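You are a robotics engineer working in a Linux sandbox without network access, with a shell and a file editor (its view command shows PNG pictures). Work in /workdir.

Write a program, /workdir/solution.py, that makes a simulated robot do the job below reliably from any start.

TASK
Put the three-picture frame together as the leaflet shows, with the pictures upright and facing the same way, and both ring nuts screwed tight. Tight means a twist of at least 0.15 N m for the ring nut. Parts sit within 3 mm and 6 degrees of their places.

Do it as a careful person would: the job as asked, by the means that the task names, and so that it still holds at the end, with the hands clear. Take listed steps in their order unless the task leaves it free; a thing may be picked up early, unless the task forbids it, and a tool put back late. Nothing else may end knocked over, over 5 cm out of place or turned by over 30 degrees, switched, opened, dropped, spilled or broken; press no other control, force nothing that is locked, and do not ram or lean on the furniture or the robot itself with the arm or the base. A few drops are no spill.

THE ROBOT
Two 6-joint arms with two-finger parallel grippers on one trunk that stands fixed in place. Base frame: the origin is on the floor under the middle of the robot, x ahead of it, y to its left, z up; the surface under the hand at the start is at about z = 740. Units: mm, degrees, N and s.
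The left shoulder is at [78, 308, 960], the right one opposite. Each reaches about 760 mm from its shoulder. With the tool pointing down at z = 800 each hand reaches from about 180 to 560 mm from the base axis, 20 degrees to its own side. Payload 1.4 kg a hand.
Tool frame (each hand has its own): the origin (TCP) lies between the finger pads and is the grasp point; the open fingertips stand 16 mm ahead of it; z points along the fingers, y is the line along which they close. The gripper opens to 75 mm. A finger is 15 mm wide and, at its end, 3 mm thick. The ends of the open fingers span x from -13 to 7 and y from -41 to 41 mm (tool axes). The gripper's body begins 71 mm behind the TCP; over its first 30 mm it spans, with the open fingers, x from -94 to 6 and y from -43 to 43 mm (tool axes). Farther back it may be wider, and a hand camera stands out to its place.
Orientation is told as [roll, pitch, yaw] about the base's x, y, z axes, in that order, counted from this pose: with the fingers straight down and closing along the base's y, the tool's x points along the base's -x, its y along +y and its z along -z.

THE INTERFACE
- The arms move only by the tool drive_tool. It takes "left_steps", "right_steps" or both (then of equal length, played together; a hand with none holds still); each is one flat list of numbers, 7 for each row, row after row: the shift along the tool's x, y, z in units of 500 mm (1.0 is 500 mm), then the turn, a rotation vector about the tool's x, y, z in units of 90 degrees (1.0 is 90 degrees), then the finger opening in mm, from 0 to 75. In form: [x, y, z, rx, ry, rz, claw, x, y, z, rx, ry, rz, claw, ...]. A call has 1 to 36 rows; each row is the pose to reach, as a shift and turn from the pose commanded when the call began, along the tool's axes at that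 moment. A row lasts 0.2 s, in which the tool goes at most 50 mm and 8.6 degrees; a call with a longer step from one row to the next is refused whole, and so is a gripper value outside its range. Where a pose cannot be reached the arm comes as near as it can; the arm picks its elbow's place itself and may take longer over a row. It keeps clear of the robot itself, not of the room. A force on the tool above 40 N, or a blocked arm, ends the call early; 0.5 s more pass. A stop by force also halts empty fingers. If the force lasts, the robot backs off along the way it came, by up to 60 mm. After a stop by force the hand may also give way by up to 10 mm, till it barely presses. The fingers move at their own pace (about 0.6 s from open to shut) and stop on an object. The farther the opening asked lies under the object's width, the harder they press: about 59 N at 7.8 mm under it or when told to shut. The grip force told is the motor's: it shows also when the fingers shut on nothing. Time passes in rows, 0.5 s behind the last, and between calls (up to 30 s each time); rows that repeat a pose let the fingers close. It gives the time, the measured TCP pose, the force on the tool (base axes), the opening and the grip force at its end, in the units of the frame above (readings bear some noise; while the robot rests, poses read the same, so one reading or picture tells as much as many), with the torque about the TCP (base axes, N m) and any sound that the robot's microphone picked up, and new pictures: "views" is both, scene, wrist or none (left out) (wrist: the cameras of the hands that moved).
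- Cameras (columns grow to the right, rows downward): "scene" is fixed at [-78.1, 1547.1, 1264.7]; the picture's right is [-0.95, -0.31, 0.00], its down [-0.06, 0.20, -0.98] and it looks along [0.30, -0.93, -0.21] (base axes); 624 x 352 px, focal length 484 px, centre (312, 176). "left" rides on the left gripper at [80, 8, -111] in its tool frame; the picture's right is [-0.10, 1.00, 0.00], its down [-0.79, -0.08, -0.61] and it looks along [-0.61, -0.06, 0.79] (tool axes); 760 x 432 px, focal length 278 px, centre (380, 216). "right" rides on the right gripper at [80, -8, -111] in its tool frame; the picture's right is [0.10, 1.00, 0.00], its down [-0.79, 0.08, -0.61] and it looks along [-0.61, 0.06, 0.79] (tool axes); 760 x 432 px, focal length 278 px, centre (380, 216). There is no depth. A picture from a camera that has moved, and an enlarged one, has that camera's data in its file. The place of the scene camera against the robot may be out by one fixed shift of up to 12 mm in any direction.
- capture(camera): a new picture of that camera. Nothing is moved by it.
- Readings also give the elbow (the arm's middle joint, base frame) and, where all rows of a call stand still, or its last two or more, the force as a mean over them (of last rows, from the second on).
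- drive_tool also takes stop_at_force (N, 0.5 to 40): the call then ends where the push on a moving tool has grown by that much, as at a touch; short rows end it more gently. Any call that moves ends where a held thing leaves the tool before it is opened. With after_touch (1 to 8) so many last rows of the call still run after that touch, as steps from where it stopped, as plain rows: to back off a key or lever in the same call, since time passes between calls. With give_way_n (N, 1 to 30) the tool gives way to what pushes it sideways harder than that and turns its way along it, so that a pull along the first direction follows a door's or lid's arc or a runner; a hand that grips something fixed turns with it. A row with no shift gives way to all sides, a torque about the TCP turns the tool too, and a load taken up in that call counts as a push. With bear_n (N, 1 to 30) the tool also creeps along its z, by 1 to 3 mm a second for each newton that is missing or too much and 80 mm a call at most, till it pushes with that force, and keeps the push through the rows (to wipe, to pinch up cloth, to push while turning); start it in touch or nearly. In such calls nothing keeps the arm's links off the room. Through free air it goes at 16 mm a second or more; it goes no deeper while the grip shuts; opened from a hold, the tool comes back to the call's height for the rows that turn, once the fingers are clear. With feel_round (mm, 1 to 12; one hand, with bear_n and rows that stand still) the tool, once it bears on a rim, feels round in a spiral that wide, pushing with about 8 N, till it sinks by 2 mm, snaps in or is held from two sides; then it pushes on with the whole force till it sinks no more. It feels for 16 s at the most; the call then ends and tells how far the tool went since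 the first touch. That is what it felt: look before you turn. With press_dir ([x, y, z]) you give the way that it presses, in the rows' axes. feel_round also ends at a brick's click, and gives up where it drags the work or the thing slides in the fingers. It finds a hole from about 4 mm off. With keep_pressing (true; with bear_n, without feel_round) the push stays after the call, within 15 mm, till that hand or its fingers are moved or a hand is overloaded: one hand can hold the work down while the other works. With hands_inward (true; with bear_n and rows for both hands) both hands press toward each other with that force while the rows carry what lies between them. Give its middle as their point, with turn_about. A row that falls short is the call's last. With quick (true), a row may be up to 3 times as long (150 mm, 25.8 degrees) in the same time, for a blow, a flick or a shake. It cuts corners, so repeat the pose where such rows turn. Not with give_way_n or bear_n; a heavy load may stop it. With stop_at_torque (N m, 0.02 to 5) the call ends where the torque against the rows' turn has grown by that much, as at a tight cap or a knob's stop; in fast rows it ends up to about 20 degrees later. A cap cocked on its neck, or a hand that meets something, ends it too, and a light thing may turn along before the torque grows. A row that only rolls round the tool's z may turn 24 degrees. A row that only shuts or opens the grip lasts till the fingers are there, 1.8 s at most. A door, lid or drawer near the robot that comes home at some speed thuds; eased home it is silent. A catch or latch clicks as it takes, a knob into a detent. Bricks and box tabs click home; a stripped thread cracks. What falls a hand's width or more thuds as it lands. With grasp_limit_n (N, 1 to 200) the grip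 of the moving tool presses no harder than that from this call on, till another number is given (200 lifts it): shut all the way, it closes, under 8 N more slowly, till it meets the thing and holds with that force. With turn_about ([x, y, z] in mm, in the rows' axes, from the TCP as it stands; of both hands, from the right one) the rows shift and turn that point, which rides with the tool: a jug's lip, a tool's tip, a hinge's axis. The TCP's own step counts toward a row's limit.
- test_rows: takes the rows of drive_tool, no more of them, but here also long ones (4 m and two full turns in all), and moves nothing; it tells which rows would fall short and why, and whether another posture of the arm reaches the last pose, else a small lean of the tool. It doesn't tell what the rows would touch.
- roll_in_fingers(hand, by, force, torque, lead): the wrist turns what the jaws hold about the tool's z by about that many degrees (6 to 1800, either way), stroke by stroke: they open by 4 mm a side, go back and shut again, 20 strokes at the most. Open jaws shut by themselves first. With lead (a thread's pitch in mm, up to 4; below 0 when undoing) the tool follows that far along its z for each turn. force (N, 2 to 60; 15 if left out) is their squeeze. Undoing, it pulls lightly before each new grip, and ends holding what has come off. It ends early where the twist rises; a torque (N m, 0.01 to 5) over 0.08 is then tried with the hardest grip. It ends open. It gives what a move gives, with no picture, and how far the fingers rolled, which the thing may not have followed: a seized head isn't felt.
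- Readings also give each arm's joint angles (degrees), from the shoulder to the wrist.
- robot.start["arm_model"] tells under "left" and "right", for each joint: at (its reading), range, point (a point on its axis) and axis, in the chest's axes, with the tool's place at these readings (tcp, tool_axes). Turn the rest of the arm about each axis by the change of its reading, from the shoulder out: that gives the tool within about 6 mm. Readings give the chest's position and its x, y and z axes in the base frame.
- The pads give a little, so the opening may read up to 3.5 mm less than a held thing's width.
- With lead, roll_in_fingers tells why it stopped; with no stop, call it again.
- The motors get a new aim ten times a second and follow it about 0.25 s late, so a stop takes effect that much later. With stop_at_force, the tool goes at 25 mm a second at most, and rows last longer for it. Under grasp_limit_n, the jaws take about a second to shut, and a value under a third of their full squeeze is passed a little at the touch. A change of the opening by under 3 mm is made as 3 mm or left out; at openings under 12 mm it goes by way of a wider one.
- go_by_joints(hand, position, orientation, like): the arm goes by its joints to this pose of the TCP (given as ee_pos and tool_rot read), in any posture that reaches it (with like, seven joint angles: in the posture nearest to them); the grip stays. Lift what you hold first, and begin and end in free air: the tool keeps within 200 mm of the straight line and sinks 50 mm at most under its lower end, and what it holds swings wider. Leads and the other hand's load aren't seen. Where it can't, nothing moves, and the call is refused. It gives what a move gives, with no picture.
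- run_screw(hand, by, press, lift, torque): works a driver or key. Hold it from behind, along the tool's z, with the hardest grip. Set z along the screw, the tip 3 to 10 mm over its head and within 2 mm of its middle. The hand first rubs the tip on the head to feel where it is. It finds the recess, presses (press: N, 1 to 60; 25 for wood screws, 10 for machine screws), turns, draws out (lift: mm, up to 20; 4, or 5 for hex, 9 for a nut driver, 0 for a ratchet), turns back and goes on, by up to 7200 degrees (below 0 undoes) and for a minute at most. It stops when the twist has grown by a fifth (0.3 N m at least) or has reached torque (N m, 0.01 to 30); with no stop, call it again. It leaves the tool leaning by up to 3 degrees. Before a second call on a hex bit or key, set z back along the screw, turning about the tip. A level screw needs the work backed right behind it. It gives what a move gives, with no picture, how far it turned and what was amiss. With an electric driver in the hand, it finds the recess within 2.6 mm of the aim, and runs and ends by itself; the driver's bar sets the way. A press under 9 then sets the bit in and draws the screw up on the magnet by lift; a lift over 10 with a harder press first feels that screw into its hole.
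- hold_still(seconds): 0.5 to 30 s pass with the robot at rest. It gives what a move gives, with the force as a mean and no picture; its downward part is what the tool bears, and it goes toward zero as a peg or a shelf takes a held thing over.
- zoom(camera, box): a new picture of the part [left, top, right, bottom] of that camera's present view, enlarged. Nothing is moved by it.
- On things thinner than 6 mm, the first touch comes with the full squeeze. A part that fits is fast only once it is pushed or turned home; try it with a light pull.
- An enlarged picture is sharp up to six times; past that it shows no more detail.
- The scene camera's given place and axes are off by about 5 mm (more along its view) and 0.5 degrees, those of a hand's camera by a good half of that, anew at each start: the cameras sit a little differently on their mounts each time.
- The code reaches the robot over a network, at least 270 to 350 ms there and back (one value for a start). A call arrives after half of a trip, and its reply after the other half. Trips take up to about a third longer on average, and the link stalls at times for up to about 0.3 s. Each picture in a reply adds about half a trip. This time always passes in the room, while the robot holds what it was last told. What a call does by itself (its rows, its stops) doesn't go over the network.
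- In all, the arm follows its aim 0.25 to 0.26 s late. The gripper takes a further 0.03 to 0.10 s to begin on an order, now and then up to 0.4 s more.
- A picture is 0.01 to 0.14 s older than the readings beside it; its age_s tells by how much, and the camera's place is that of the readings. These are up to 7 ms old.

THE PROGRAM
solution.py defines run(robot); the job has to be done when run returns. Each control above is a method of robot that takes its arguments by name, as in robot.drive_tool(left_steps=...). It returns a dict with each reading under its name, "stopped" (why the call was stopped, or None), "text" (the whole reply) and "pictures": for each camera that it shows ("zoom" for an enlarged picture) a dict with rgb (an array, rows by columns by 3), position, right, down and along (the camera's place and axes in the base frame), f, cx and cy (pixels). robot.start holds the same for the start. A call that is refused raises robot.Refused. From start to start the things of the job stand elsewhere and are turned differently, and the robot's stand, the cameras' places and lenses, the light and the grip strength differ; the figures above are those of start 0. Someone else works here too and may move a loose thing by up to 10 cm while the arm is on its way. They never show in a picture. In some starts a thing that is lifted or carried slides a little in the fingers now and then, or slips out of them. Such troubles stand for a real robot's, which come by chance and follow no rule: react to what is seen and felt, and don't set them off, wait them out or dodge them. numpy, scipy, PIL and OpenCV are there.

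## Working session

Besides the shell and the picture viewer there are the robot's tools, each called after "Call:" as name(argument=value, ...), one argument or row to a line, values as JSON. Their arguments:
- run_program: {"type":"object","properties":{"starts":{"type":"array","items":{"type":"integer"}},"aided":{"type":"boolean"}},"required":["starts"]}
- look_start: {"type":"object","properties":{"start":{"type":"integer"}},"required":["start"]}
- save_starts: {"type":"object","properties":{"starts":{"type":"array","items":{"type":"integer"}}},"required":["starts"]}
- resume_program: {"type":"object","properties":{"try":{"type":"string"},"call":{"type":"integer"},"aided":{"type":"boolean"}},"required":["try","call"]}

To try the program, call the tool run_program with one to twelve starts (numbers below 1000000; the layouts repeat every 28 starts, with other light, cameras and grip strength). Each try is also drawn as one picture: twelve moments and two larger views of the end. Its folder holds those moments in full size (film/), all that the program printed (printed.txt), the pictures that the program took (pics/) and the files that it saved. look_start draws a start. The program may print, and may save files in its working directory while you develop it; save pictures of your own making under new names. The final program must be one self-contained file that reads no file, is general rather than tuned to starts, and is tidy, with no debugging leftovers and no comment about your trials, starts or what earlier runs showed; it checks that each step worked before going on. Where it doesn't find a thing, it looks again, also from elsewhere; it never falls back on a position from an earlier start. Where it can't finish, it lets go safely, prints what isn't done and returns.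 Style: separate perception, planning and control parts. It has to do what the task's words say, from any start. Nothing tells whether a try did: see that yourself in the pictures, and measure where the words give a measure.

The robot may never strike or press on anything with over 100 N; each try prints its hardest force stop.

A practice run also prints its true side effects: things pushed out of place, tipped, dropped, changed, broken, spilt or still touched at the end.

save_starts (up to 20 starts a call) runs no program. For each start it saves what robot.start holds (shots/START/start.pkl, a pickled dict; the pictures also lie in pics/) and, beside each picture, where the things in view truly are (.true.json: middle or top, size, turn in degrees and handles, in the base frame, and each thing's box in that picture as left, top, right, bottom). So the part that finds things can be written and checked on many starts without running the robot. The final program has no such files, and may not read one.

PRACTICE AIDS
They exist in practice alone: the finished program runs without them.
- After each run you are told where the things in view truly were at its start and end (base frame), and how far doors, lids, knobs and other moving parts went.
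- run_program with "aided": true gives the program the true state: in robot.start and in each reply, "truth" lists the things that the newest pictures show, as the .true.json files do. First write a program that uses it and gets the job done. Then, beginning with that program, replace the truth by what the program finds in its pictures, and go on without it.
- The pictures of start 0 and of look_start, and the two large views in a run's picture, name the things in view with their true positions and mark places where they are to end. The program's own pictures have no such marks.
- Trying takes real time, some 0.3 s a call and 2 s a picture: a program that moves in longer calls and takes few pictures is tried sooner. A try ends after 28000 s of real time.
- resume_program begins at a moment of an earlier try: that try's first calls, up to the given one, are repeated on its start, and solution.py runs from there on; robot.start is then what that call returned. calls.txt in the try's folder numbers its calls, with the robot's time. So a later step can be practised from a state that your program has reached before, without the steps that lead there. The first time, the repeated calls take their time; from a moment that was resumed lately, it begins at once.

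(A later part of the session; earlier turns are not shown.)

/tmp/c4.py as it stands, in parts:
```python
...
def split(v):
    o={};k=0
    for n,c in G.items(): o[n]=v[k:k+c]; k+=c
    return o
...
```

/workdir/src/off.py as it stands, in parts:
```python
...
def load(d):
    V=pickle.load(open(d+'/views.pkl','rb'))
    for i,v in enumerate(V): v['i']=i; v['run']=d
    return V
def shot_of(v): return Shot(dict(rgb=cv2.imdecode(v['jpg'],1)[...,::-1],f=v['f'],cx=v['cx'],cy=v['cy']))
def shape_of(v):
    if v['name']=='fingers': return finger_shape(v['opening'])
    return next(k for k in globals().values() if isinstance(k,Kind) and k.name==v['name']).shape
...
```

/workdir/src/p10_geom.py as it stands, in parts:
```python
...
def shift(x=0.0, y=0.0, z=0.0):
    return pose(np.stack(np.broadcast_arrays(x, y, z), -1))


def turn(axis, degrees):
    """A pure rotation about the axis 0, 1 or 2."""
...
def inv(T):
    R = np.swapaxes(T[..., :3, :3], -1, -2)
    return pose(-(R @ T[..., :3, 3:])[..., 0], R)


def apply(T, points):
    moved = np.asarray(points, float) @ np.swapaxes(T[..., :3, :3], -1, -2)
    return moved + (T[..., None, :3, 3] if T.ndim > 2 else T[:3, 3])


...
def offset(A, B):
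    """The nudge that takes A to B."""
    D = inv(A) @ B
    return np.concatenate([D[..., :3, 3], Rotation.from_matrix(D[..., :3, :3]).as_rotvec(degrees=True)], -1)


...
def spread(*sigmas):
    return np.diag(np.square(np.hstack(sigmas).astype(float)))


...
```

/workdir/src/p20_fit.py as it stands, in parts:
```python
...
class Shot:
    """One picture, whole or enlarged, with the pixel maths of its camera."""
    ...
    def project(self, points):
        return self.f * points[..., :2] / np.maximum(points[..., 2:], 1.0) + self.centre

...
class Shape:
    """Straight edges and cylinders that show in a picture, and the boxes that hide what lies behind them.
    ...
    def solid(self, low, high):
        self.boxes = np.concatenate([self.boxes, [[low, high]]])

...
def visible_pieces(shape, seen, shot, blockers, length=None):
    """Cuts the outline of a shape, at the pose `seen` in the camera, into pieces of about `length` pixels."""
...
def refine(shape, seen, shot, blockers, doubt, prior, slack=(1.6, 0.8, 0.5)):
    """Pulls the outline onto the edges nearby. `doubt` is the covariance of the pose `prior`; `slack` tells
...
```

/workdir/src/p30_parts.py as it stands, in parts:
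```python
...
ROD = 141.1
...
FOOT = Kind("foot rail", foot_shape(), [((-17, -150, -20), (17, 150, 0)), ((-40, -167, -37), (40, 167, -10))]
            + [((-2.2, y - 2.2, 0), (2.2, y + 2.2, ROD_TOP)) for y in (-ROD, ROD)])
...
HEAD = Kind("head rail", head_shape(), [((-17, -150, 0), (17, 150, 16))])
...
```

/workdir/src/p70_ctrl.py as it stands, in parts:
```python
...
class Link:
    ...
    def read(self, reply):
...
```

View /workdir/view/b.png

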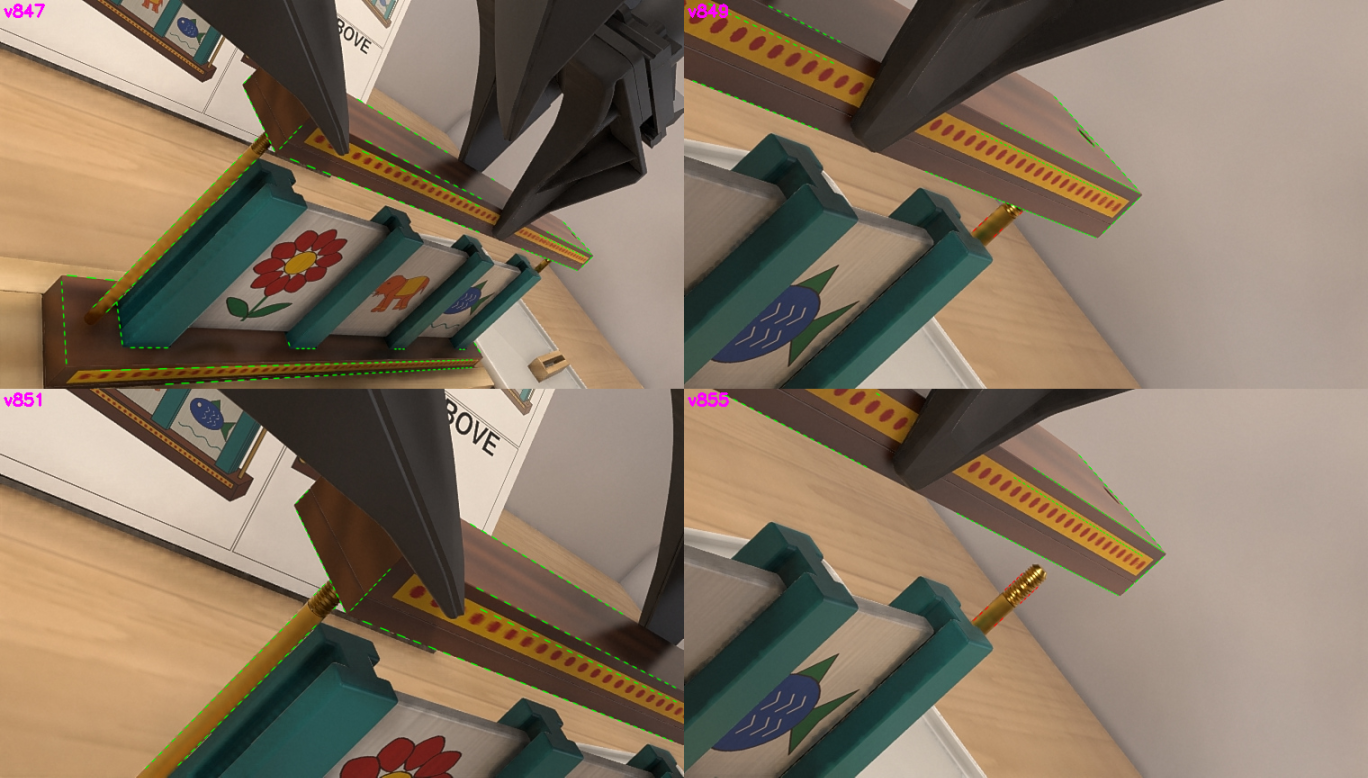

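View /workdir/view/a.png

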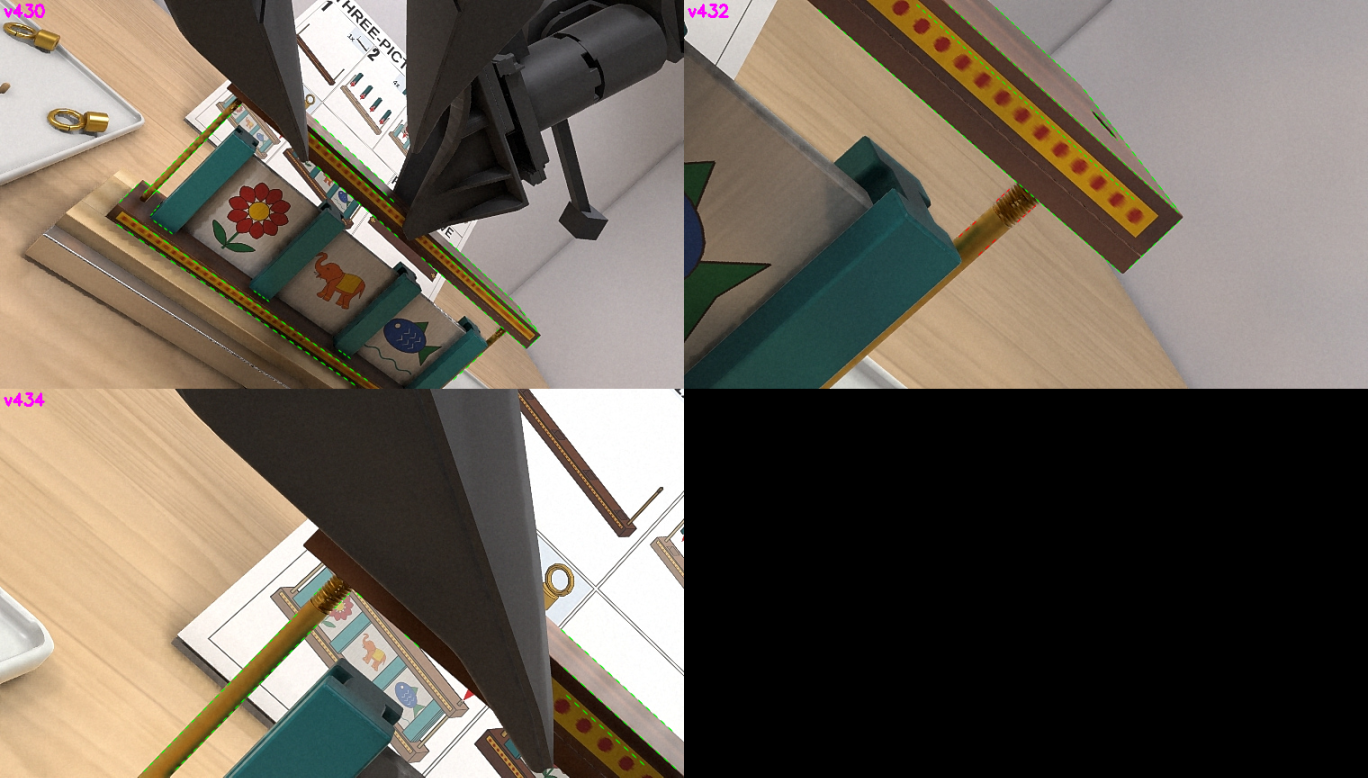

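```bash
cd /workdir; cat > dev/headbias.py <<'EOF'
import sys; sys.argv=['x']+sys.argv[1:]
exec(open('src/off.py').read().split("if __name__")[0])
d=sys.argv[1]; V=load(d); a,b=int(sys.argv[2]),int(sys.argv[3])
holes=np.array([(0,-ROD,0),(0,ROD,0)])
for i in range(a,b):
    v,u=V[i],V[i+1]
    if v['name']=='foot rail' and u['name']=='head rail' and v['call']==u['call'] and v['f']<278*2.6:
        sh=shot_of(v); S=spread([5]*3,[3]*3)
        f=refine(FOOT.shape,v['seen'],sh,v['blockers'],S,v['seen'],(1.6,0.8,.5,.5)); h=refine(HEAD.shape,u['seen'],sh,u['blockers'],S,u['seen'],(1.6,.8,.5,.5))
        def ends(F,H):
            R=inv(F)@H
            if R[0,0]<0: R=R@turn(2,180)
            return (apply(R,holes)-holes).ravel()
        print(i,v['side'][0],'filter',ends(v['seen'],u['seen']),'free',ends(f.seen,h.seen),'foot',offset(v['seen'],f.seen),'%.2f %.2f'%(f.support,h.support), 'cam',inv(f.seen)[:3,3].round(0))
EOF
grep -n 'take head\|DONE c1100' runs/030_start2/notes.txt; awk '/take head/{f=1} f&&/^  v/{print $1; exit}' runs/030_start2/notes.txt; grep -B3 'DONE c1100' runs/030_start2/notes.txt | cut -c1-100; python3 dev/headbias.py runs/030_start2 720 860 | cut -c1-200
```

```text
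1109:take head rail right miss [0.53 -0.38 0.18 -0.19 0.07 0.04] width 33.40
1497:take head rail right miss [-1.09 -0.63 -1.21 -0.09 -0.46 0.20] width 33.40
1623:DONE c1100 t2100 the head rail
v703
  v1066 l foot rail z3.3 sup 0.98 9  [-0.02 0.06 0.04 0.02 -0.06 -0.00] sd [0.20 0.30 0.40 0.10 0.20
  v1067 l head rail z3.3 sup 0.72 64  [0.11 -0.19 0.07 -0.01 -0.03 0.05] sd [0.30 0.40 0.30 0.10 0.2
  ends [-0.02 -1.66 71.06] [1.99 -1.69 67.08]
DONE c1100 t2100 the head rail
724 l filter [  1.79   0.72 102.74   1.81   0.72 104.64] free [  2.85  -3.82 101.81   1.91  -3.83 103.7 ] foot [-0.44  0.49  0.66  0.08  0.13  0.06] 0.79 0.82 cam [-122.  252.  154.]
730 l filter [ 0.94  0.05 96.17  1.66  0.05 94.86] free [ 0.88 -0.51 95.67  2.3  -0.52 93.53] foot [-0.61  0.91  0.94  0.17  0.17  0.14] 0.82 0.86 cam [-122.  253.  153.]
736 l filter [  1.66   0.49 105.56   2.17   0.49 105.3 ] free [  1.85  -0.74 105.04   1.61  -0.74 104.53] foot [-0.5   0.69  0.73  0.12  0.1   0.09] 0.80 0.81 cam [-122.  253.  153.]
742 l filter [-0.36 -1.05 95.7   1.69 -1.07 93.63] free [ -6.19   0.29 100.96   0.62   0.07  92.18] foot [ 1.11  1.37 -1.87  1.41  1.29  0.96] 0.89 0.85 cam [-123.  257.  146.]
748 l filter [  1.55  -0.34 106.57   2.63  -0.34 108.51] free [  1.88  -1.32 106.01   3.23  -1.33 107.6 ] foot [-0.45  0.63  0.71  0.07  0.03  0.07] 0.80 0.80 cam [-122.  253.  153.]
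754 l filter [  1.86   0.76 101.49   2.23   0.74 104.83] free [  1.89   0.29 101.06   1.3    0.27 104.71] foot [-0.29  0.42  0.44  0.05  0.01  0.04] 0.82 0.80 cam [-122.  253.  153.]
760 l filter [ 1.32 -0.04 95.96  1.85 -0.05 94.21] free [ 1.22 -0.22 95.71  2.1  -0.23 93.43] foot [-0.4   0.61  0.59  0.12  0.09  0.1 ] 0.83 0.87 cam [-122.  253.  152.]
766 l filter [  2.31   0.74 107.03   2.79   0.74 106.82] free [  2.48  -0.17 106.38   3.24  -0.17 105.9 ] foot [-0.47  0.62  0.77  0.07  0.08  0.08] 0.80 0.83 cam [-121.  253.  152.]
772 l filter [  2.04   0.53 104.87   1.1    0.53 104.31] free [  2.12   0.22 104.54   1.3    0.22 103.69] foot [-0.35  0.49  0.49  0.08  0.04  0.05] 0.80 0.84 cam [-121.  253.  152.]
778 l filter [ 1.28 -0.03 95.89  0.87 -0.04 94.02] free [ 1.11 -0.08 95.74  0.94 -0.09 93.53] foot [-0.26  0.43  0.38  0.1   0.09  0.07] 0.82 0.85 cam [-122.  253.  152.]
784 l filter [  0.29  -0.27 106.08  -0.28  -0.27 107.04] free [  0.19  -0.1  105.86  -0.54  -0.11 106.76] foot [-0.22  0.27  0.32  0.04  0.03  0.03] 0.83 0.84 cam [-122.  253.  153.]
790 l filter [  1.44   0.21 103.71   0.97   0.21 103.85] free [  1.27   0.27 103.36   0.69   0.26 103.17] foot [-0.47  0.63  0.68  0.11  0.1   0.08] 0.80 0.83 cam [-121.  253.  151.]
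796 l filter [-0.15  0.02 95.94 -0.02  0.02 93.89] free [ -7.02   1.48 102.17  -1.12   1.24  92.11] foot [ 1.36  1.59 -2.28  1.65  1.52  1.14] 0.88 0.84 cam [-122.  259.  144.]
802 l filter [  0.83   0.29 106.66   0.48   0.29 108.33] free [  0.84   0.15 106.22   0.63   0.15 107.78] foot [-0.35  0.39  0.54  0.03  0.05  0.04] 0.81 0.82 cam [-122.  253.  152.]
808 l filter [  2.59   0.98 104.05   2.11   0.97 104.98] free [  2.66   0.59 103.71   2.32   0.59 104.5 ] foot [-0.29  0.39  0.46  0.03  0.02  0.04] 0.81 0.81 cam [-122.  253.  152.]
814 l filter [ 0.54  0.41 96.15  0.83  0.4  93.86] free [ -6.22   2.03 102.3   -0.39   1.79  92.3 ] foot [ 1.4   1.45 -2.31  1.6   1.46  1.11] 0.87 0.84 cam [-122.  259.  144.]
821 r filter [ -0.54  -0.94 118.88  -1.45  -0.96 115.74] free [ -0.39  -0.93 119.46  -1.63  -0.97 115.1 ] foot [0. 0. 0. 0. 0. 0.] 0.00 0.90 cam [ 11. -99. 229.]
823 l filter [ -0.79  -1.29 117.22  -0.92  -1.3  116.03] free [ -0.73  -1.43 117.02  -0.77  -1.43 115.79] foot [-0.14  0.21  0.23  0.01 -0.01  0.02] 0.82 0.85 cam [-122.  253.  156.]
829 l filter [ -0.55  -1.11 117.82  -0.79  -1.11 117.1 ] free [ -0.61  -1.04 117.84  -0.9   -1.04 117.11] foot [-0.01  0.03 -0.    0.   -0.02  0.  ] 0.82 0.84 cam [-122.  253.  157.]
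835 l filter [  1.67   0.06 106.45   0.97   0.06 107.3 ] free [  1.37   0.84 106.33  -0.27   0.83 107.53] foot [-0.16  0.11  0.17  0.03  0.06 -0.01] 0.78 0.81 cam [-123.  253.  156.]
841 l filter [  1.36   0.97 103.68   1.46   0.97 104.24] free [  2.06  -1.93 103.19   1.42  -1.93 103.7 ] foot [-0.29  0.32  0.36  0.07  0.09  0.03] 0.78 0.84 cam [-122.  253.  155.]
847 l filter [-0.21  0.12 95.78  0.21  0.11 93.69] free [-0.63  0.35 95.64 -0.07  0.34 93.29] foot [-0.29  0.45  0.41  0.11  0.15  0.09] 0.81 0.84 cam [-122.  253.  154.]
853 l filter [  1.47   1.   106.09   1.53   0.99 107.86] free [  1.76  -0.58 106.19   0.81  -0.58 108.02] foot [ 0.05 -0.04 -0.18  0.06  0.03 -0.01] 0.75 0.80 cam [-123.  253.  156.]
859 l filter [-1.13 -0.27 95.98 -0.57 -0.28 93.55] free [ -8.     1.16 102.05  -1.62   0.89  91.6 ] foot [ 1.22  1.73 -2.1   1.67  1.54  1.16] 0.86 0.82 cam [-123.  259.  146.]
```

```bash
cd /workdir; sed -n '/PECK c1087/,/DONE c1100/p' runs/030_start2/notes.txt | cut -c1-140 | tail -16; cat > dev/big.py <<'EOF'
import sys
exec(open('src/off.py').read().split("if __name__")[0])
V=load(sys.argv[1]); i=int(sys.argv[2]); v=V[i]; sh=shot_of(v); k=2
big=Shot(dict(rgb=cv2.resize(sh.rgb,None,fx=k,fy=k,interpolation=cv2.INTER_CUBIC),f=v['f']*k,cx=v['cx']*k,cy=v['cy']*k))
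img=np.ascontiguousarray(big.rgb).copy()
for u in V:
    if u['call']==v['call']:
        for e in big.project(apply(u['seen'],visible_pieces(shape_of(u),u['seen'],sh,u['blockers'])[0])):
            m=e.mean(0); d=(e[1]-e[0])*.2
            cv2.line(img,tuple(np.rint((m-d)*16).astype(int)),tuple(np.rint((m+d)*16).astype(int)),(0,255,0) if u['found'] else (255,0,0),1,cv2.LINE_AA,4)
cv2.imwrite('view/a.png',img[::-1,::-1,::-1])
EOF
python3 dev/big.py runs/030_start2 1062
```

```text
  ends [-1.35 -1.24 89.66] [0.13 -1.31 83.35]
  v1056 l foot rail z2.4 sup 0.78 62  [0.05 0.53 0.14 0.17 0.43 0.10] sd [0.50 0.60 0.40 0.10 0.30 0.10] 0.0s
  v1057 l head rail z2.4 sup 0.74 74  [-0.65 0.75 -0.30 0.40 0.13 -0.13] sd [1.00 1.00 1.00 0.20 0.30 0.20] 0.4s
  v1058 l foot rail z6.0 sup 0.00 0 LOST [0.00 0.00 0.00 0.00 0.00 0.00] sd [0.20 0.30 0.40 0.10 0.20 0.10] 0.0s
  v1059 l head rail z6.0 sup 0.77 31  [-0.18 0.17 -0.06 0.03 0.19 -0.05] sd [0.30 0.40 0.40 0.10 0.20 0.10] 0.0s
  v1060 l foot rail z3.3 sup 0.98 9  [-0.01 0.08 0.04 0.00 -0.01 -0.01] sd [0.20 0.30 0.40 0.10 0.20 0.10] 0.0s
  v1061 l head rail z3.3 sup 0.77 64  [-0.36 0.27 -0.30 0.10 0.09 -0.04] sd [0.30 0.40 0.30 0.10 0.20 0.10] 0.0s
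  ends [0.16 -1.43 71.07] [1.65 -1.45 67.44]
  v1062 l foot rail z2.4 sup 0.80 62  [-0.13 0.39 0.11 0.20 0.32 0.15] sd [0.50 0.60 0.40 0.10 0.30 0.10] 0.0s
  v1063 l head rail z2.4 sup 0.72 101  [-0.17 0.32 -0.20 0.08 -0.28 -0.07] sd [1.10 1.10 1.00 1.00 1.00 1.00] 0.7s
  v1064 l foot rail z6.0 sup 0.00 0 LOST [0.00 0.00 0.00 0.00 0.00 0.00] sd [0.20 0.30 0.40 0.10 0.20 0.10] 0.0s
  v1065 l head rail z6.0 sup 0.73 62  [-0.19 0.17 -0.12 -0.04 -0.10 -0.09] sd [0.40 0.40 0.30 0.10 0.30 0.10] 0.0s
  v1066 l foot rail z3.3 sup 0.98 9  [-0.02 0.06 0.04 0.02 -0.06 -0.00] sd [0.20 0.30 0.40 0.10 0.20 0.10] 0.0s
  v1067 l head rail z3.3 sup 0.72 64  [0.11 -0.19 0.07 -0.01 -0.03 0.05] sd [0.30 0.40 0.30 0.10 0.20 0.10] 0.0s
  ends [-0.02 -1.66 71.06] [1.99 -1.69 67.08]
DONE c1100 t2100 the head rail
```

View /workdir/view/a.png

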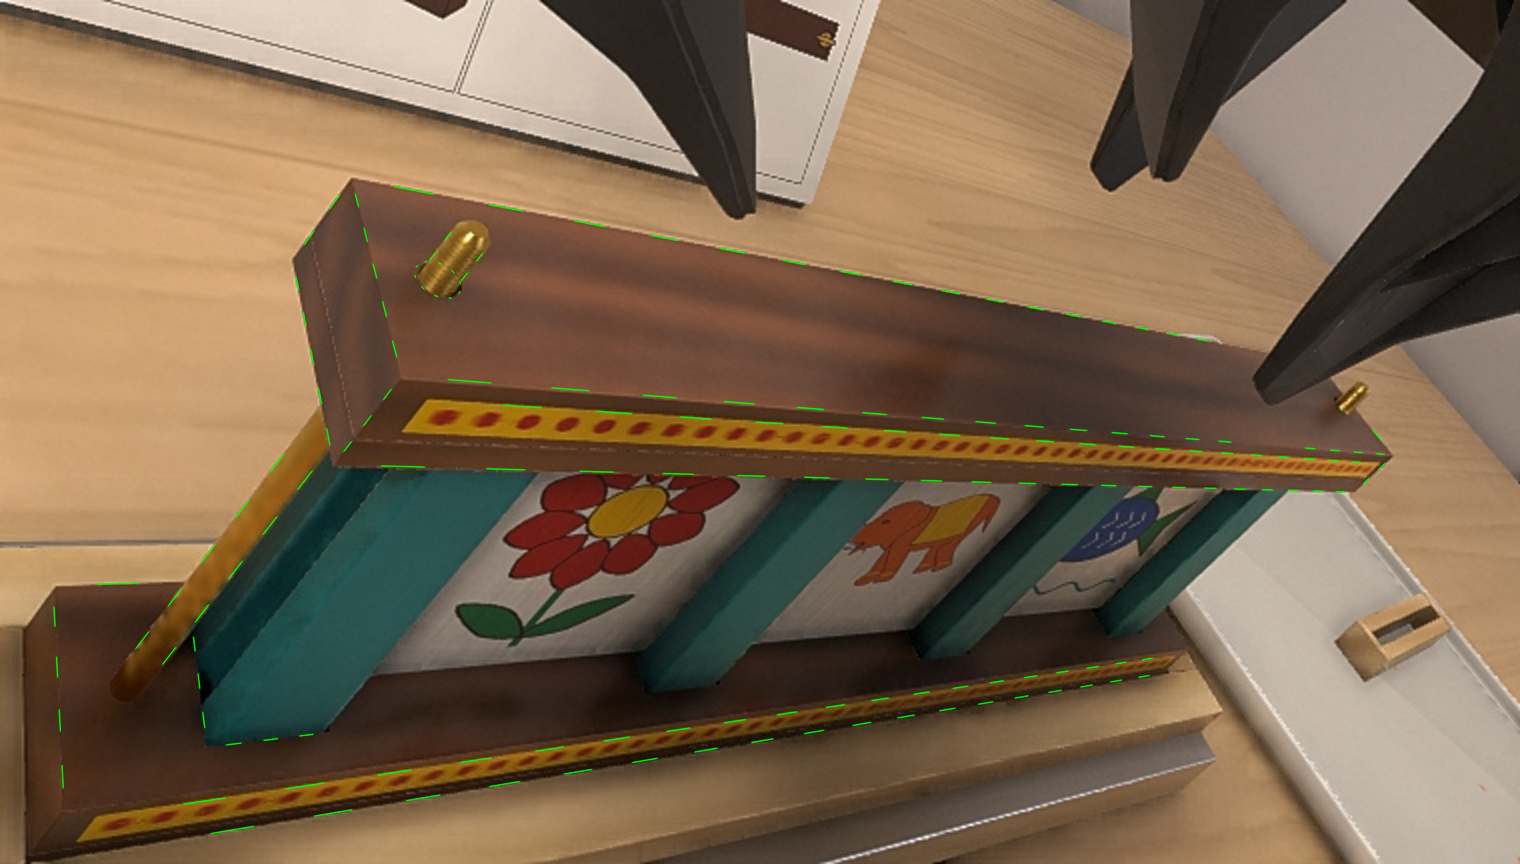

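```bash
cd /workdir; cat > dev/comb.py <<'EOF'
import sys,copy
exec(open('src/off.py').read().split("if __name__")[0])
def moved(shape,T,out):
    for ends,faces,t,c,fl in shape.edges: out.edges.append((apply(T,ends),faces@T[:3,:3].T,t,c,fl))
    for ax,r,t in shape.cylinders: out.cylinders.append((apply(T,ax),r,t))
    for b in shape.boxes: out.solid(*(b+T[:3,3]))
C=Shape(); moved(FOOT.shape,np.eye(4),C); moved(HEAD.shape,shift(z=70.8),C)
V=load(sys.argv[1]); i=int(sys.argv[2]); v=V[i]; u=V[i+1]; sh=shot_of(v)
bl=[b for b in v['blockers'] if not (len(b[1])==1 and b[1][0][1][1]==150)]
S=spread([5]*3,[3]*3)
for st in (v['seen'],u['seen']@(turn(2,180) if (inv(v['seen'])@u['seen'])[0,0]<0 else np.eye(4))@shift(z=-70.8)):
    f=refine(C,st,sh,bl,S,st,(2.5,1.6,.8,.5,.5)); print(f.support,f.pieces,offset(v['seen'],f.seen),offset(u['seen'],f.seen@shift(z=70.8)))
k=2
big=Shot(dict(rgb=cv2.resize(sh.rgb,None,fx=k,fy=k,interpolation=cv2.INTER_CUBIC),f=v['f']*k,cx=v['cx']*k,cy=v['cy']*k))
img=np.ascontiguousarray(big.rgb).copy()
for e in big.project(apply(f.seen,visible_pieces(C,f.seen,sh,bl)[0])):
    m=e.mean(0); d=(e[1]-e[0])*.2
    cv2.line(img,tuple(np.rint((m-d)*16).astype(int)),tuple(np.rint((m+d)*16).astype(int)),(0,255,0),1,cv2.LINE_AA,4)
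cv2.imwrite('view/a.png',img[::-1,::-1,::-1])
EOF
python3 dev/comb.py runs/030_start2 1062
```

```text
0.7016250418774492 158 [ 0.94 -1.53 -1.27 -0.69 -0.55 -0.24] [   0.58   -1.13    0.59   -0.13   -0.51 -179.74]
0.7014309873833573 158 [ 0.94 -1.54 -1.28 -0.69 -0.55 -0.24] [   0.58   -1.13    0.59   -0.12   -0.5  -179.74]
```

View /workdir/view/a.png

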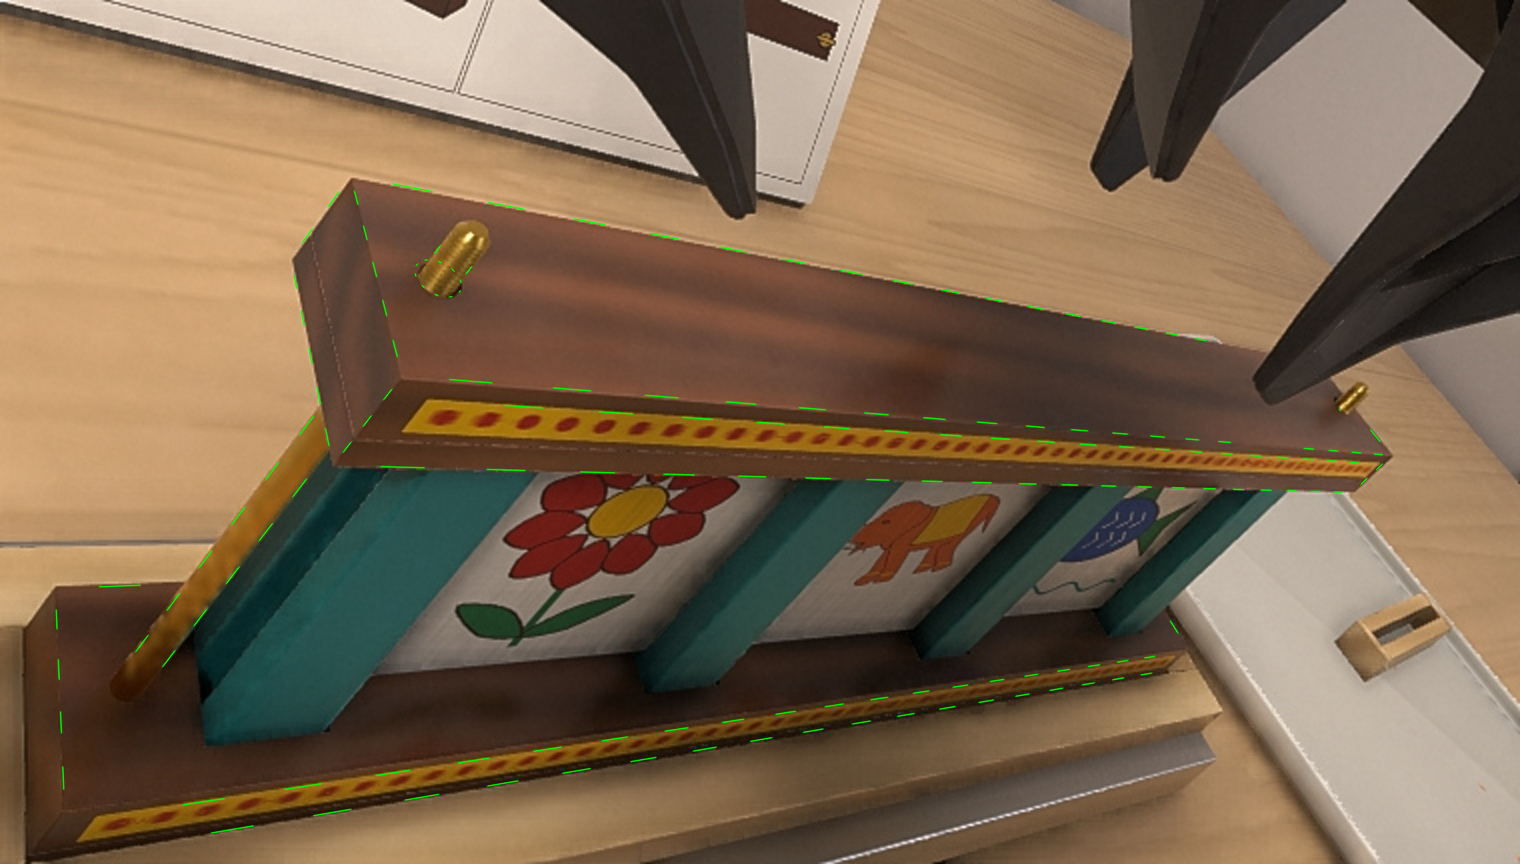

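```bash
cd /workdir; W=150 ./nt 030_start4 | sed -n '/DONE c307/,/TROUBLE c484/p' | grep -v 'trim' | head -60; python3 - <<'EOF'
import pickle,numpy as np
np.set_printoptions(precision=1,suppress=True,linewidth=200)
L=pickle.load(open('/workdir/runs/030_start4/log.pkl','rb'))
for l in L:
    if 334<=l['call']<=349: print(l['call'],l['side'],l['cmd'][:3,3],l['q'],np.array(l['F']),np.array(l['M']),l['w'])
EOF
```

```text
DONE c307 t607 picture 3
move head rail 0.68 right lean 20 34.00 [509.88 -135.94 847.32] True
  near [-0.05 -1.23 0.63 0.18 -0.03 -0.37]
take head rail right miss [-0.51 -1.76 -1.26 0.16 -0.07 0.25] width 33.70
  aim 0 seen [0.93 -1.42 -2.29 -1.52] h 3.6 [0.37 -0.08 -0.57]
  aim 1      [0.81 -1.42 -0.64 -1.53] h 6.0 [0.28 0.41 -0.21]
  aim 2      [0.23 0.03 -0.07 -0.09] h 8.4 [0.25 0.60 0.03]
  aim 2 seen [0.53 -0.18 0.07 -0.30] h 8.1 [0.28 0.68 -0.00]
  PECK c336 [-1.20 -0.60 -9.58] [-0.93 -0.57 -5.77]
  ends [-0.54 -0.19 88.94] [-0.28 -0.23 84.76]
  ends [-0.04 0.65 67.48] [0.15 0.65 67.47]
  ends [1.24 0.02 68.68] [-5.32 -0.08 72.04]
DONE c349 t674 the head rail
D v266 l ring nut score 0.75  sup [0.94 0.94 0.94] 48 at 574,199 tilt 1 dz 1 true 4
move ring nut 1.19 left lean 76 17.88 [404.55 -133.48 751.63] False
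  near [0.18 0.84 0.10 -0.08 -0.28 0.06]
take ring nut left miss [0.34 0.60 0.07 -0.37 0.06 0.21] width 15.30
put down 5 [0.46 -0.57 -1.20]
move ring nut 0.37 right lean 73 24.00 [508.49 -275.48 868.33] True
  near [-0.84 0.21 -1.31 0.16 0.07 0.09]
take ring nut right miss [-0.08 -0.55 0.19 0.13 -0.08 0.04] width 22.80
views [0.81 -0.58 -0.07] [-0.17 -0.93 -0.32] 370.04 q [21.46 15.88 125.86 -19.08 146.50 29.59]
  aim 0 seen [-1.38 -1.67] h 8.1 [0.14 -1.31 -0.32]
  aim 1      [0.65 -0.98] h 9.7 [0.30 -1.30 -0.35]
  aim 2      [-0.99 0.32] h 8.0 [-0.15 -1.06 -0.11]
  aim 3      [-0.97 -0.15] h 6.0 [-0.53 -0.70 -0.28]
  aim 4      [-1.15 -0.18] h 6.2 [-0.60 -0.66 -0.26]
  aim 5      [-1.97 -0.09] h 5.2 [-0.82 -0.52 -0.20]
  aim 6      [0.19 -0.23] h 7.9 [-0.52 -0.64 -0.30]
  aim 6 seen [0.64 -0.01] h 8.0 [-0.30 -1.39 -0.32]
  PECK c395 [-0.10 -0.25 -3.82]
  nut at [-0.16 -0.33 -7.57 -1.04 -1.27 -0.15]
  aim 0 seen [-3.09 1.15] h 4.9 [-1.07 0.05 1.34]
  aim 1      [-2.89 -4.93] h 5.3 [-1.65 0.31 0.67]
  aim 2      [-2.43 -4.65] h 7.0 [-2.15 0.04 0.50]
  aim 3      [-2.34 -3.07] h 9.0 [-2.65 -0.17 0.44]
  aim 4      [-1.49 -2.55] h 8.6 [-3.13 -0.37 0.15]
  aim 5      [-1.18 -2.79] h 8.5 [-3.28 -0.60 -0.03]
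  aim 6      [-0.46 1.51] h 8.1 [-3.42 -0.68 0.18]
  aim 7      [-0.72 0.20] h 8.3 [-3.45 -0.42 -0.15]
  aim 7 seen [-0.47 0.17] h 8.5 [-3.16 -0.52 0.13]
  PECK c411 [2.17 -0.31 4.09]
  nut at [1.86 0.95 5.21 -2.74 -0.73 -0.53]
  aim 0 seen [-3.45 -0.55] h 5.4 [-0.95 -0.47 0.57]
  aim 1      [-2.63 -2.81] h 6.6 [-1.45 -0.75 0.06]
  aim 2      [-2.19 -2.19] h 7.4 [-1.79 -1.00 -0.05]
  aim 3      [-1.22 -2.30] h 7.4 [-2.24 -1.12 -0.20]
  aim 4      [-0.89 1.34] h 8.2 [-2.33 -1.19 0.04]
  aim 5      [-0.60 -2.29] h 7.9 [-2.56 -1.10 -0.57]
  aim 6      [-0.67 -0.72] h 9.2 [-2.67 -1.29 -0.65]
  aim 6 seen [-0.85 -0.50] h 9.1 [-2.43 -1.36 -0.46]
  aim 7      [-0.81 -0.51] h 8.2 [-2.61 -1.31 -0.62]
  aim 7 seen [-1.00 -0.17] h 8.0 [-2.39 -1.27 -0.46]
  aim 8      [-0.76 -0.20] h 7.3 [-2.23 -1.32 -0.63]
  aim 8 seen [-0.72 0.15] h 6.9 [-2.01 -1.25 -0.49]
  PECK c432 [1.58 0.06 3.93]
  nut at [1.15 0.88 4.97 -1.99 -1.53 -0.94]
  aim 0 seen [-3.08 0.86] h 5.9 [-0.54 -0.57 0.66]
  aim 1      [-2.10 -2.32] h 6.2 [-1.25 -0.55 0.33]
  aim 2      [1.12 5.11] h 11.0 [-0.34 -0.98 1.08]
336 right [ 513.2 -162.9  883. ] [ 14.5  44.9  62.4  66.2  69.6 -73.1] [-5.4 -1.5 -0.5] [-0. -0. -0.] 33.7
340 right [ 512.7 -163.   860.9] [ 14.4  44.1  68.3  59.6  69.2 -73. ] [6.2 0.6 3.9] [-0.2  0.1  0. ] 33.7
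344 right [ 512.7 -163.   860.9] [ 14.3  44.   68.4  59.6  69.2 -73. ] [-0.2 -0.5  0.2] [-0.  0.  0.] 56.4
345 right [ 516.6 -178.4  915.8] [ 12.9  42.6  62.1  67.9  69.2 -74.9] [-0.8  0.5 -1.6] [0. 0. 0.] 56.4
349 left [ 258.9  433.3 1005.8] [-28.    0.9  98.7  79.9  90.3 -27.8] [ 1.1 -0.6 -1.6] [ 0. -0.  0.] 42.2
```

```bash
cd /workdir; W=170 ./nt 030_start6 | sed -n '/DONE c188/,/TROUBLE c401/p' | grep -v 'trim\|aim' | head -90
```

```text
DONE c188 t376 post 4
move picture 1.18 right lean 45 70.00 [523.12 20.28 809.29] True
  near [0.31 0.37 1.36 -0.18 0.25 -0.29]
take picture right miss [-1.00 0.16 -0.08 -0.28 -0.22 -0.11] width 69.00
  mouth [-0.03 -40.56 75.99] [0.10 40.52 76.00]
  PECK c211 [2.71 2.58 1.04] [2.63 2.58 0.88]
  grooves [2.92 8.43 1.31] [1.48 -4.21 1.21] [0.15 -0.30] [-0.73 0.72]
  mouth [-0.22 -40.85 75.98] [0.55 41.41 76.00]
  PECK c234 [0.51 1.10 0.88] [0.49 1.10 0.61]
  grooves [0.91 7.51 1.36] [1.40 -4.40 1.13] [0.35 -0.36] [-0.04 -0.23]
  mouth [-0.42 -41.16 75.98] [-0.20 40.74 75.98]
  PECK c248 [-0.08 -0.13 -2.78] [-0.03 -0.13 -2.89]
  grooves [-0.46 5.75 -2.83] [-0.55 -6.11 -2.91] [0.27 0.03] [-0.03 0.19]
  grooves [-1.23 7.61 -12.87] [-1.47 -5.91 -12.13] [0.29 2.11] [-1.08 2.38]
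TROUBLE c253 the right arm was stopped: it fell short
  mouth [1.77 -40.80 76.02] [2.02 41.58 76.03]
  PECK c270 [0.54 0.39 -3.41] [0.57 0.39 -3.93]
  grooves [0.27 6.63 -3.55] [0.17 -5.33 -4.01] [0.21 1.03] [-0.20 1.31]
  grooves [0.41 5.88 -16.93] [0.24 -5.81 -16.88] [0.18 0.10] [-0.03 0.36]
card in [0.51 -0.29 33.59 0.13 -0.06 -0.15]
CARD 0.00 [0.53 -0.00 0.41 0.02 -1.04 -0.03] [0.12 0.46] [-0.03 0.42]
DONE c277 t547 picture 1
move picture 2.39 right lean 50 70.00 [524.53 100.69 809.29] True
  near [0.30 -0.98 0.86 0.25 0.27 -0.09]
take picture right miss [-0.10 -0.57 -0.18 -0.09 0.06 -0.35] width 69.00
  mouth [0.26 40.57 76.03] [0.18 121.47 76.02]
  PECK c305 [1.17 1.49 0.10] [0.99 1.47 1.67]
  grooves [1.23 7.61 0.16] [1.09 -4.00 1.89] [0.30 0.06] [0.06 -0.04]
  mouth [0.19 40.02 75.99] [0.03 121.63 75.98]
  PECK c311 [1.08 1.87 2.39] [0.92 1.87 2.73]
  grooves [1.78 7.83 2.77] [1.60 -3.63 3.23] [0.34 -0.46] [0.19 -0.56]
  mouth [-0.38 39.94 75.96] [-0.51 121.53 75.96]
  PECK c331 [2.50 5.70 -1.78] [2.31 5.65 0.93]
  grooves [2.02 11.91 -1.43] [1.82 0.18 1.44] [0.36 0.01] [0.01 0.03]
  mouth [0.20 39.94 75.99] [0.13 121.75 75.99]
  PECK c347 [3.26 3.89 3.95] [3.17 3.85 6.31]
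  grooves [2.90 10.38 3.85] [2.83 -1.55 6.29] [0.53 0.24] [0.04 0.21]
  mouth [0.31 39.74 76.00] [0.25 121.65 76.01]
  PECK c363 [1.61 1.90 1.33] [1.77 1.88 2.72]
  grooves [1.38 8.09 0.89] [1.48 -3.99 2.44] [0.51 0.40] [-0.04 0.40]
  mouth [0.53 39.80 76.02] [0.48 121.71 76.02]
  PECK c375 [0.39 1.03 -0.13] [0.31 1.03 -0.02]
  grooves [0.51 6.89 -0.22] [0.21 -5.44 -0.04] [0.42 0.21] [-0.32 0.30]
  mouth [-0.04 40.02 75.99] [-0.14 121.75 76.00]
  PECK c385 [0.01 0.24 -3.42] [0.16 0.24 -3.65]
  grooves [-0.41 6.37 -3.59] [-0.61 -5.36 -3.66] [0.41 0.09] [0.05 0.24]
  grooves [0.54 8.47 -15.56] [-0.72 -6.00 -15.23] [0.53 0.45] [-1.62 1.25]
  mouth [0.37 40.20 75.99] [0.80 123.17 76.05]
  PECK c399 [2.74 2.45 1.14] [2.95 2.44 1.63]
  grooves [3.06 9.22 1.09] [3.75 -2.95 1.63] [0.35 0.00] [-0.18 -0.04]
TROUBLE c401 the picture does not go into the grooves
```

```bash
cd /workdir; W=170 ./nt 030_start6 | sed -n '/DONE c277/,/PECK c331/p' | head -70; python3 - <<'EOF'
import pickle,numpy as np
np.set_printoptions(precision=1,suppress=True,linewidth=200)
L=pickle.load(open('/workdir/runs/030_start6/log.pkl','rb'))
for l in L:
    if 250<=l['call']<=254 or 296<=l['call']<=311: print(l['call'],l['side'],l['cmd'][:3,3],l['q'],np.array(l['F']),np.array(l['M']),l['w'])
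EOF
sed -n '/^JOINT/,/^def links/p' src/p10_geom.py | head -40
```

```text
DONE c277 t547 picture 1
move picture 2.39 right lean 50 70.00 [524.53 100.69 809.29] True
  near [0.30 -0.98 0.86 0.25 0.27 -0.09]
take picture right miss [-0.10 -0.57 -0.18 -0.09 0.06 -0.35] width 69.00
  mouth [0.26 40.57 76.03] [0.18 121.47 76.02]
  aim 0 seen [-1.27 -2.03 -1.44 -1.89] h 15.7 [0.29 -0.15 0.25]
      trim [0.00 1.18 -0.67 0.00 0.00 0.29] [0.03 0.21 0.99 -0.52 0.02 0.19]
  aim 1      [-0.80 -0.28 -0.67 -0.22] h 0.5 [-0.23 0.63 -0.07]
      trim [-0.04 -0.54 -0.24 0.00 0.00 0.00] [0.13 -0.44 0.80 -0.91 -0.07 -0.07]
  aim 2      [-0.08 2.17 -0.24 2.16] h 8.5 [0.74 -0.22 0.14]
      trim [-0.15 -0.19 0.41 0.00 0.00 0.00] [0.05 0.23 -0.14 -0.53 -0.03 -0.03]
  aim 3      [1.45 2.47 1.32 2.41] h 7.4 [0.91 -0.36 0.09]
      trim [-0.06 -0.56 0.83 0.00 0.00 0.00] [-0.04 0.41 -0.56 -0.12 -0.01 0.03]
  aim 4      [1.80 1.49 1.81 1.42] h 7.4 [0.93 -0.36 -0.03]
      trim [0.03 -0.50 0.72 0.00 0.00 0.00] [-0.03 -0.48 0.78 -0.76 -0.02 -0.09]
  aim 5      [0.61 0.20 0.53 0.14] h 9.2 [1.05 -0.50 0.05]
  aim 5 seen [1.01 -0.49 0.91 -0.55] h 9.5 [1.10 -0.63 0.07]
      trim [0.10 0.00 0.12 0.00 0.00 0.00] [0.07 0.15 -0.73 -0.42 -0.12 0.00]
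  aim 6      [2.31 4.10 1.84 3.94] h 12.2 [1.80 -1.14 0.33]
      trim [-0.11 -0.37 1.28 0.00 0.00 0.00] [-0.01 -0.26 0.55 -0.64 0.01 -0.03]
  aim 7      [0.78 0.58 0.46 0.45] h 8.3 [1.36 -0.77 0.21]
      trim [0.00 0.00 0.22 0.00 0.00 0.00] [-0.02 0.47 -0.69 -0.44 -0.02 -0.03]
  aim 8      [3.16 3.00 2.75 2.80] h 7.3 [1.67 -1.06 0.24]
      trim [0.00 -0.92 1.35 0.00 0.00 0.26] [0.00 0.70 -0.02 -0.09 -0.00 0.09]
  aim 9      [0.31 0.64 0.17 0.44] h 1.3 [1.19 -0.37 -0.00]
      trim [-0.02 -0.77 0.15 0.00 0.00 0.00] [-0.08 -0.02 -0.28 -0.23 0.03 -0.17]
  aim 10      [2.04 0.52 1.92 0.33] h 10.4 [1.90 -1.16 0.01]
      trim [0.11 0.00 0.52 0.00 0.00 0.00] [0.01 -0.08 0.60 -0.47 -0.02 0.00]
  aim 11      [-0.01 0.27 -0.30 0.06] h 5.0 [1.49 -0.77 0.13]
  aim 11 seen [0.00 0.34 -0.33 0.12] h 4.8 [1.54 -0.88 0.16]
  PECK c305 [1.17 1.49 0.10] [0.99 1.47 1.67]
  grooves [1.23 7.61 0.16] [1.09 -4.00 1.89] [0.30 0.06] [0.06 -0.04]
  mouth [0.19 40.02 75.99] [0.03 121.63 75.98]
  aim 0 seen [-0.18 0.17 -0.30 0.19] h 9.7 [0.58 0.02 0.13]
  PECK c311 [1.08 1.87 2.39] [0.92 1.87 2.73]
  grooves [1.78 7.83 2.77] [1.60 -3.63 3.23] [0.34 -0.46] [0.19 -0.56]
  mouth [-0.38 39.94 75.96] [-0.51 121.53 75.96]
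  aim 0 seen [0.82 0.79 0.65 0.83] h 11.4 [0.60 -0.01 0.18]
      trim [0.00 0.00 0.35 0.00 0.00 0.00] [0.01 -0.22 0.58 -0.68 -0.05 -0.01]
  aim 1      [0.67 1.05 0.41 1.07] h 9.0 [0.60 0.04 0.24]
      trim [-0.03 0.00 0.34 0.00 0.00 0.00] [0.03 -0.16 0.60 -0.85 0.01 -0.02]
  aim 2      [1.17 1.50 0.87 1.47] h 6.4 [0.64 -0.02 0.24]
      trim [-0.02 -0.49 0.56 0.00 0.00 0.00] [0.03 -0.47 -0.48 -0.45 -0.01 -0.05]
  aim 3      [2.37 2.84 2.00 2.79] h 16.3 [1.60 -0.91 0.31]
      trim [-0.07 0.00 1.22 0.00 0.00 0.46] [-0.05 -0.08 -0.53 -0.20 -0.01 -0.31]
  aim 4      [2.15 1.12 2.02 1.05] h 13.2 [1.43 -0.64 0.10]
      trim [0.08 0.00 0.71 0.00 0.00 0.00] [0.00 -0.03 0.12 -0.54 -0.02 0.08]
  aim 5      [1.30 1.66 1.09 1.55] h 9.3 [1.30 -0.45 0.13]
      trim [-0.02 -0.24 0.61 0.00 0.00 0.00] [0.07 -0.26 0.68 -0.75 0.02 0.05]
  aim 6      [0.31 1.39 0.07 1.26] h 7.7 [1.31 -0.44 0.15]
      trim [-0.07 -0.22 0.31 0.00 0.00 0.00] [-0.04 0.61 -0.33 -0.30 -0.07 0.06]
  aim 7      [1.75 1.85 1.58 1.66] h 4.4 [1.34 -0.35 0.05]
      trim [0.00 -0.82 0.74 0.00 0.00 0.00] [-0.01 -0.05 -0.21 -0.62 0.05 0.02]
  aim 8      [2.56 2.31 2.44 2.10] h 10.9 [2.03 -1.02 0.01]
      trim [0.04 -0.34 1.02 0.00 0.00 0.00] [-0.13 -0.07 -0.38 -0.14 -0.04 0.01]
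  aim 9      [2.08 0.62 2.05 0.42] h 11.2 [2.00 -0.94 -0.06]
      trim [0.11 0.00 0.57 0.00 0.00 0.00] [0.14 -0.03 0.58 -0.54 0.01 0.09]
  aim 10      [-0.56 1.60 -0.83 1.37] h 5.3 [1.64 -0.55 0.11]
      trim [-0.14 -0.36 0.14 0.00 0.00 0.00] [-0.10 0.05 -0.63 -0.14 -0.00 0.02]
  aim 11      [2.50 1.38 2.51 1.13] h 11.7 [2.35 -1.19 -0.12]
      trim [0.09 0.00 0.80 0.00 0.00 0.00] [0.03 -0.09 0.20 -0.49 -0.05 0.02]
  aim 12      [0.74 1.64 0.56 1.36] h 7.2 [2.08 -0.87 0.02]
      trim [-0.05 -0.36 0.45 0.00 0.00 0.00] [-0.07 -0.39 0.24 -0.43 0.01 -0.07]
  aim 13      [1.25 0.20 1.16 -0.08] h 11.2 [2.39 -1.21 -0.05]
      trim [0.08 0.00 0.29 0.00 0.00 0.00] [0.19 -0.03 -0.44 -0.45 -0.05 0.10]
  PECK c331 [2.50 5.70 -1.78] [2.31 5.65 0.93]
250 right [516.8  15.9 896.5] [ 40.3  41.6  73.1  28.  116.8  30.5] [4.1 4.5 1.3] [-0.1  0.1 -0.1] 69.0
254 left [ 255.7  431.4 1000.9] [-28.3   0.8  99.2  80.1  90.4 -27.9] [ 1.2 -0.2 -0.1] [-0.  0.  0.] 42.0
296 right [514.4  99.3 917.7] [ 47.8  54.8  46.2  40.5 123.7  34.9] [1.  1.1 1.5] [-0.1  0.  -0. ] 69.0
298 right [515.2 101.6 926.7] [ 48.   54.9  45.6  40.1 123.6  34.9] [ 1.9  0.8 -0.4] [-0.  0.  0.] 69.0
299 right [513.9  99.3 914.4] [ 47.9  54.3  47.5  39.5 123.6  34.8] [3.9 3.9 2.7] [-0.1  0.  -0. ] 69.0
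300 right [517.7  97.4 922.8] [ 47.7  54.8  47.   39.  123.6  34.8] [-1.6 -2.7 -0.3] [ 0.  0. -0.] 69.0
301 right [516.   95.8 912.1] [ 47.7  54.6  48.3  38.9 123.6  35.2] [-4.2 -5.1 -0.5] [-0. -0.  0.] 69.0
302 right [513.6  98.7 917.1] [ 47.8  53.8  48.2  38.7 123.6  35. ] [1.2 1.3 1.6] [-0.  0. -0.] 69.0
303 right [513.   99.1 922.7] [ 47.9  53.7  49.3  38.2 123.6  35. ] [2.7 3.4 1.2] [-0.   0.1  0. ] 69.0
305 right [516.7  97.2 910.5] [ 47.8  54.5  48.7  38.3 123.6  35. ] [-2.4 -6.5 -0.3] [ 0. -0. -0.] 69.0
307 right [518.9  95.6 934.7] [ 47.6  56.5  39.8  45.6 123.6  34.9] [-3.4 -4.2 -0.4] [ 0.1 -0.  -0. ] 69.0
309 right [519.8  96.7 933.9] [ 47.7  56.5  42.4  43.5 123.6  34.9] [5.7 7.7 1.9] [-0.1  0.  -0. ] 69.0
311 right [517.6  97.7 909.1] [ 47.8  57.3  42.4  43.1 123.6  35. ] [-0.4 -1.9  1. ] [-0.1  0.1 -0. ] 69.0
JOINT_AXES = (2, 1, 1, 1, 0, 2)
JOINT_ZEROS = np.array([0, 0, 90, 90, 90, 0])
JOINT_PLACES = np.array([(0, 0, 0), (20, 0, 0), (0, 0, 264), (245, 0, 60), (0, 0, -74), (0, 0, 0)], float)
JOINT_RANGES = np.array([(-140, -80, 26, -83, 8, -112), (165, 110, 168, 83, 172, 112)], float)
FLANGE = shift(-44, 0, -166.3) @ FINGERS_DOWN
LINK_WEIGHTS = np.array([0, 11.8, 9.8, 4.4, 3.9, 6.9])
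LINK_MIDDLES = np.array([(0, 0, 0), (0, 0, 132), (125, 0, 55), (20, 0, -50), (0, 0, -35), (-10, 0, -70)], float)
WIDEST = 75.0


def shoulder(side):
    return np.array([60.0, -300.0 * SENSE[side], 960.0])


def joint_senses(side):
    s = SENSE[side]
    return np.array([s, 1, 1, 1, -s, -s])


def joint_turns(side, q):
    angles = (np.asarray(q, float) - JOINT_ZEROS) * joint_senses(side)
    return [turn(axis, angles[..., k]) for k, axis in enumerate(JOINT_AXES)]


def links(side, q, seats=pose(JOINT_PLACES)):
```

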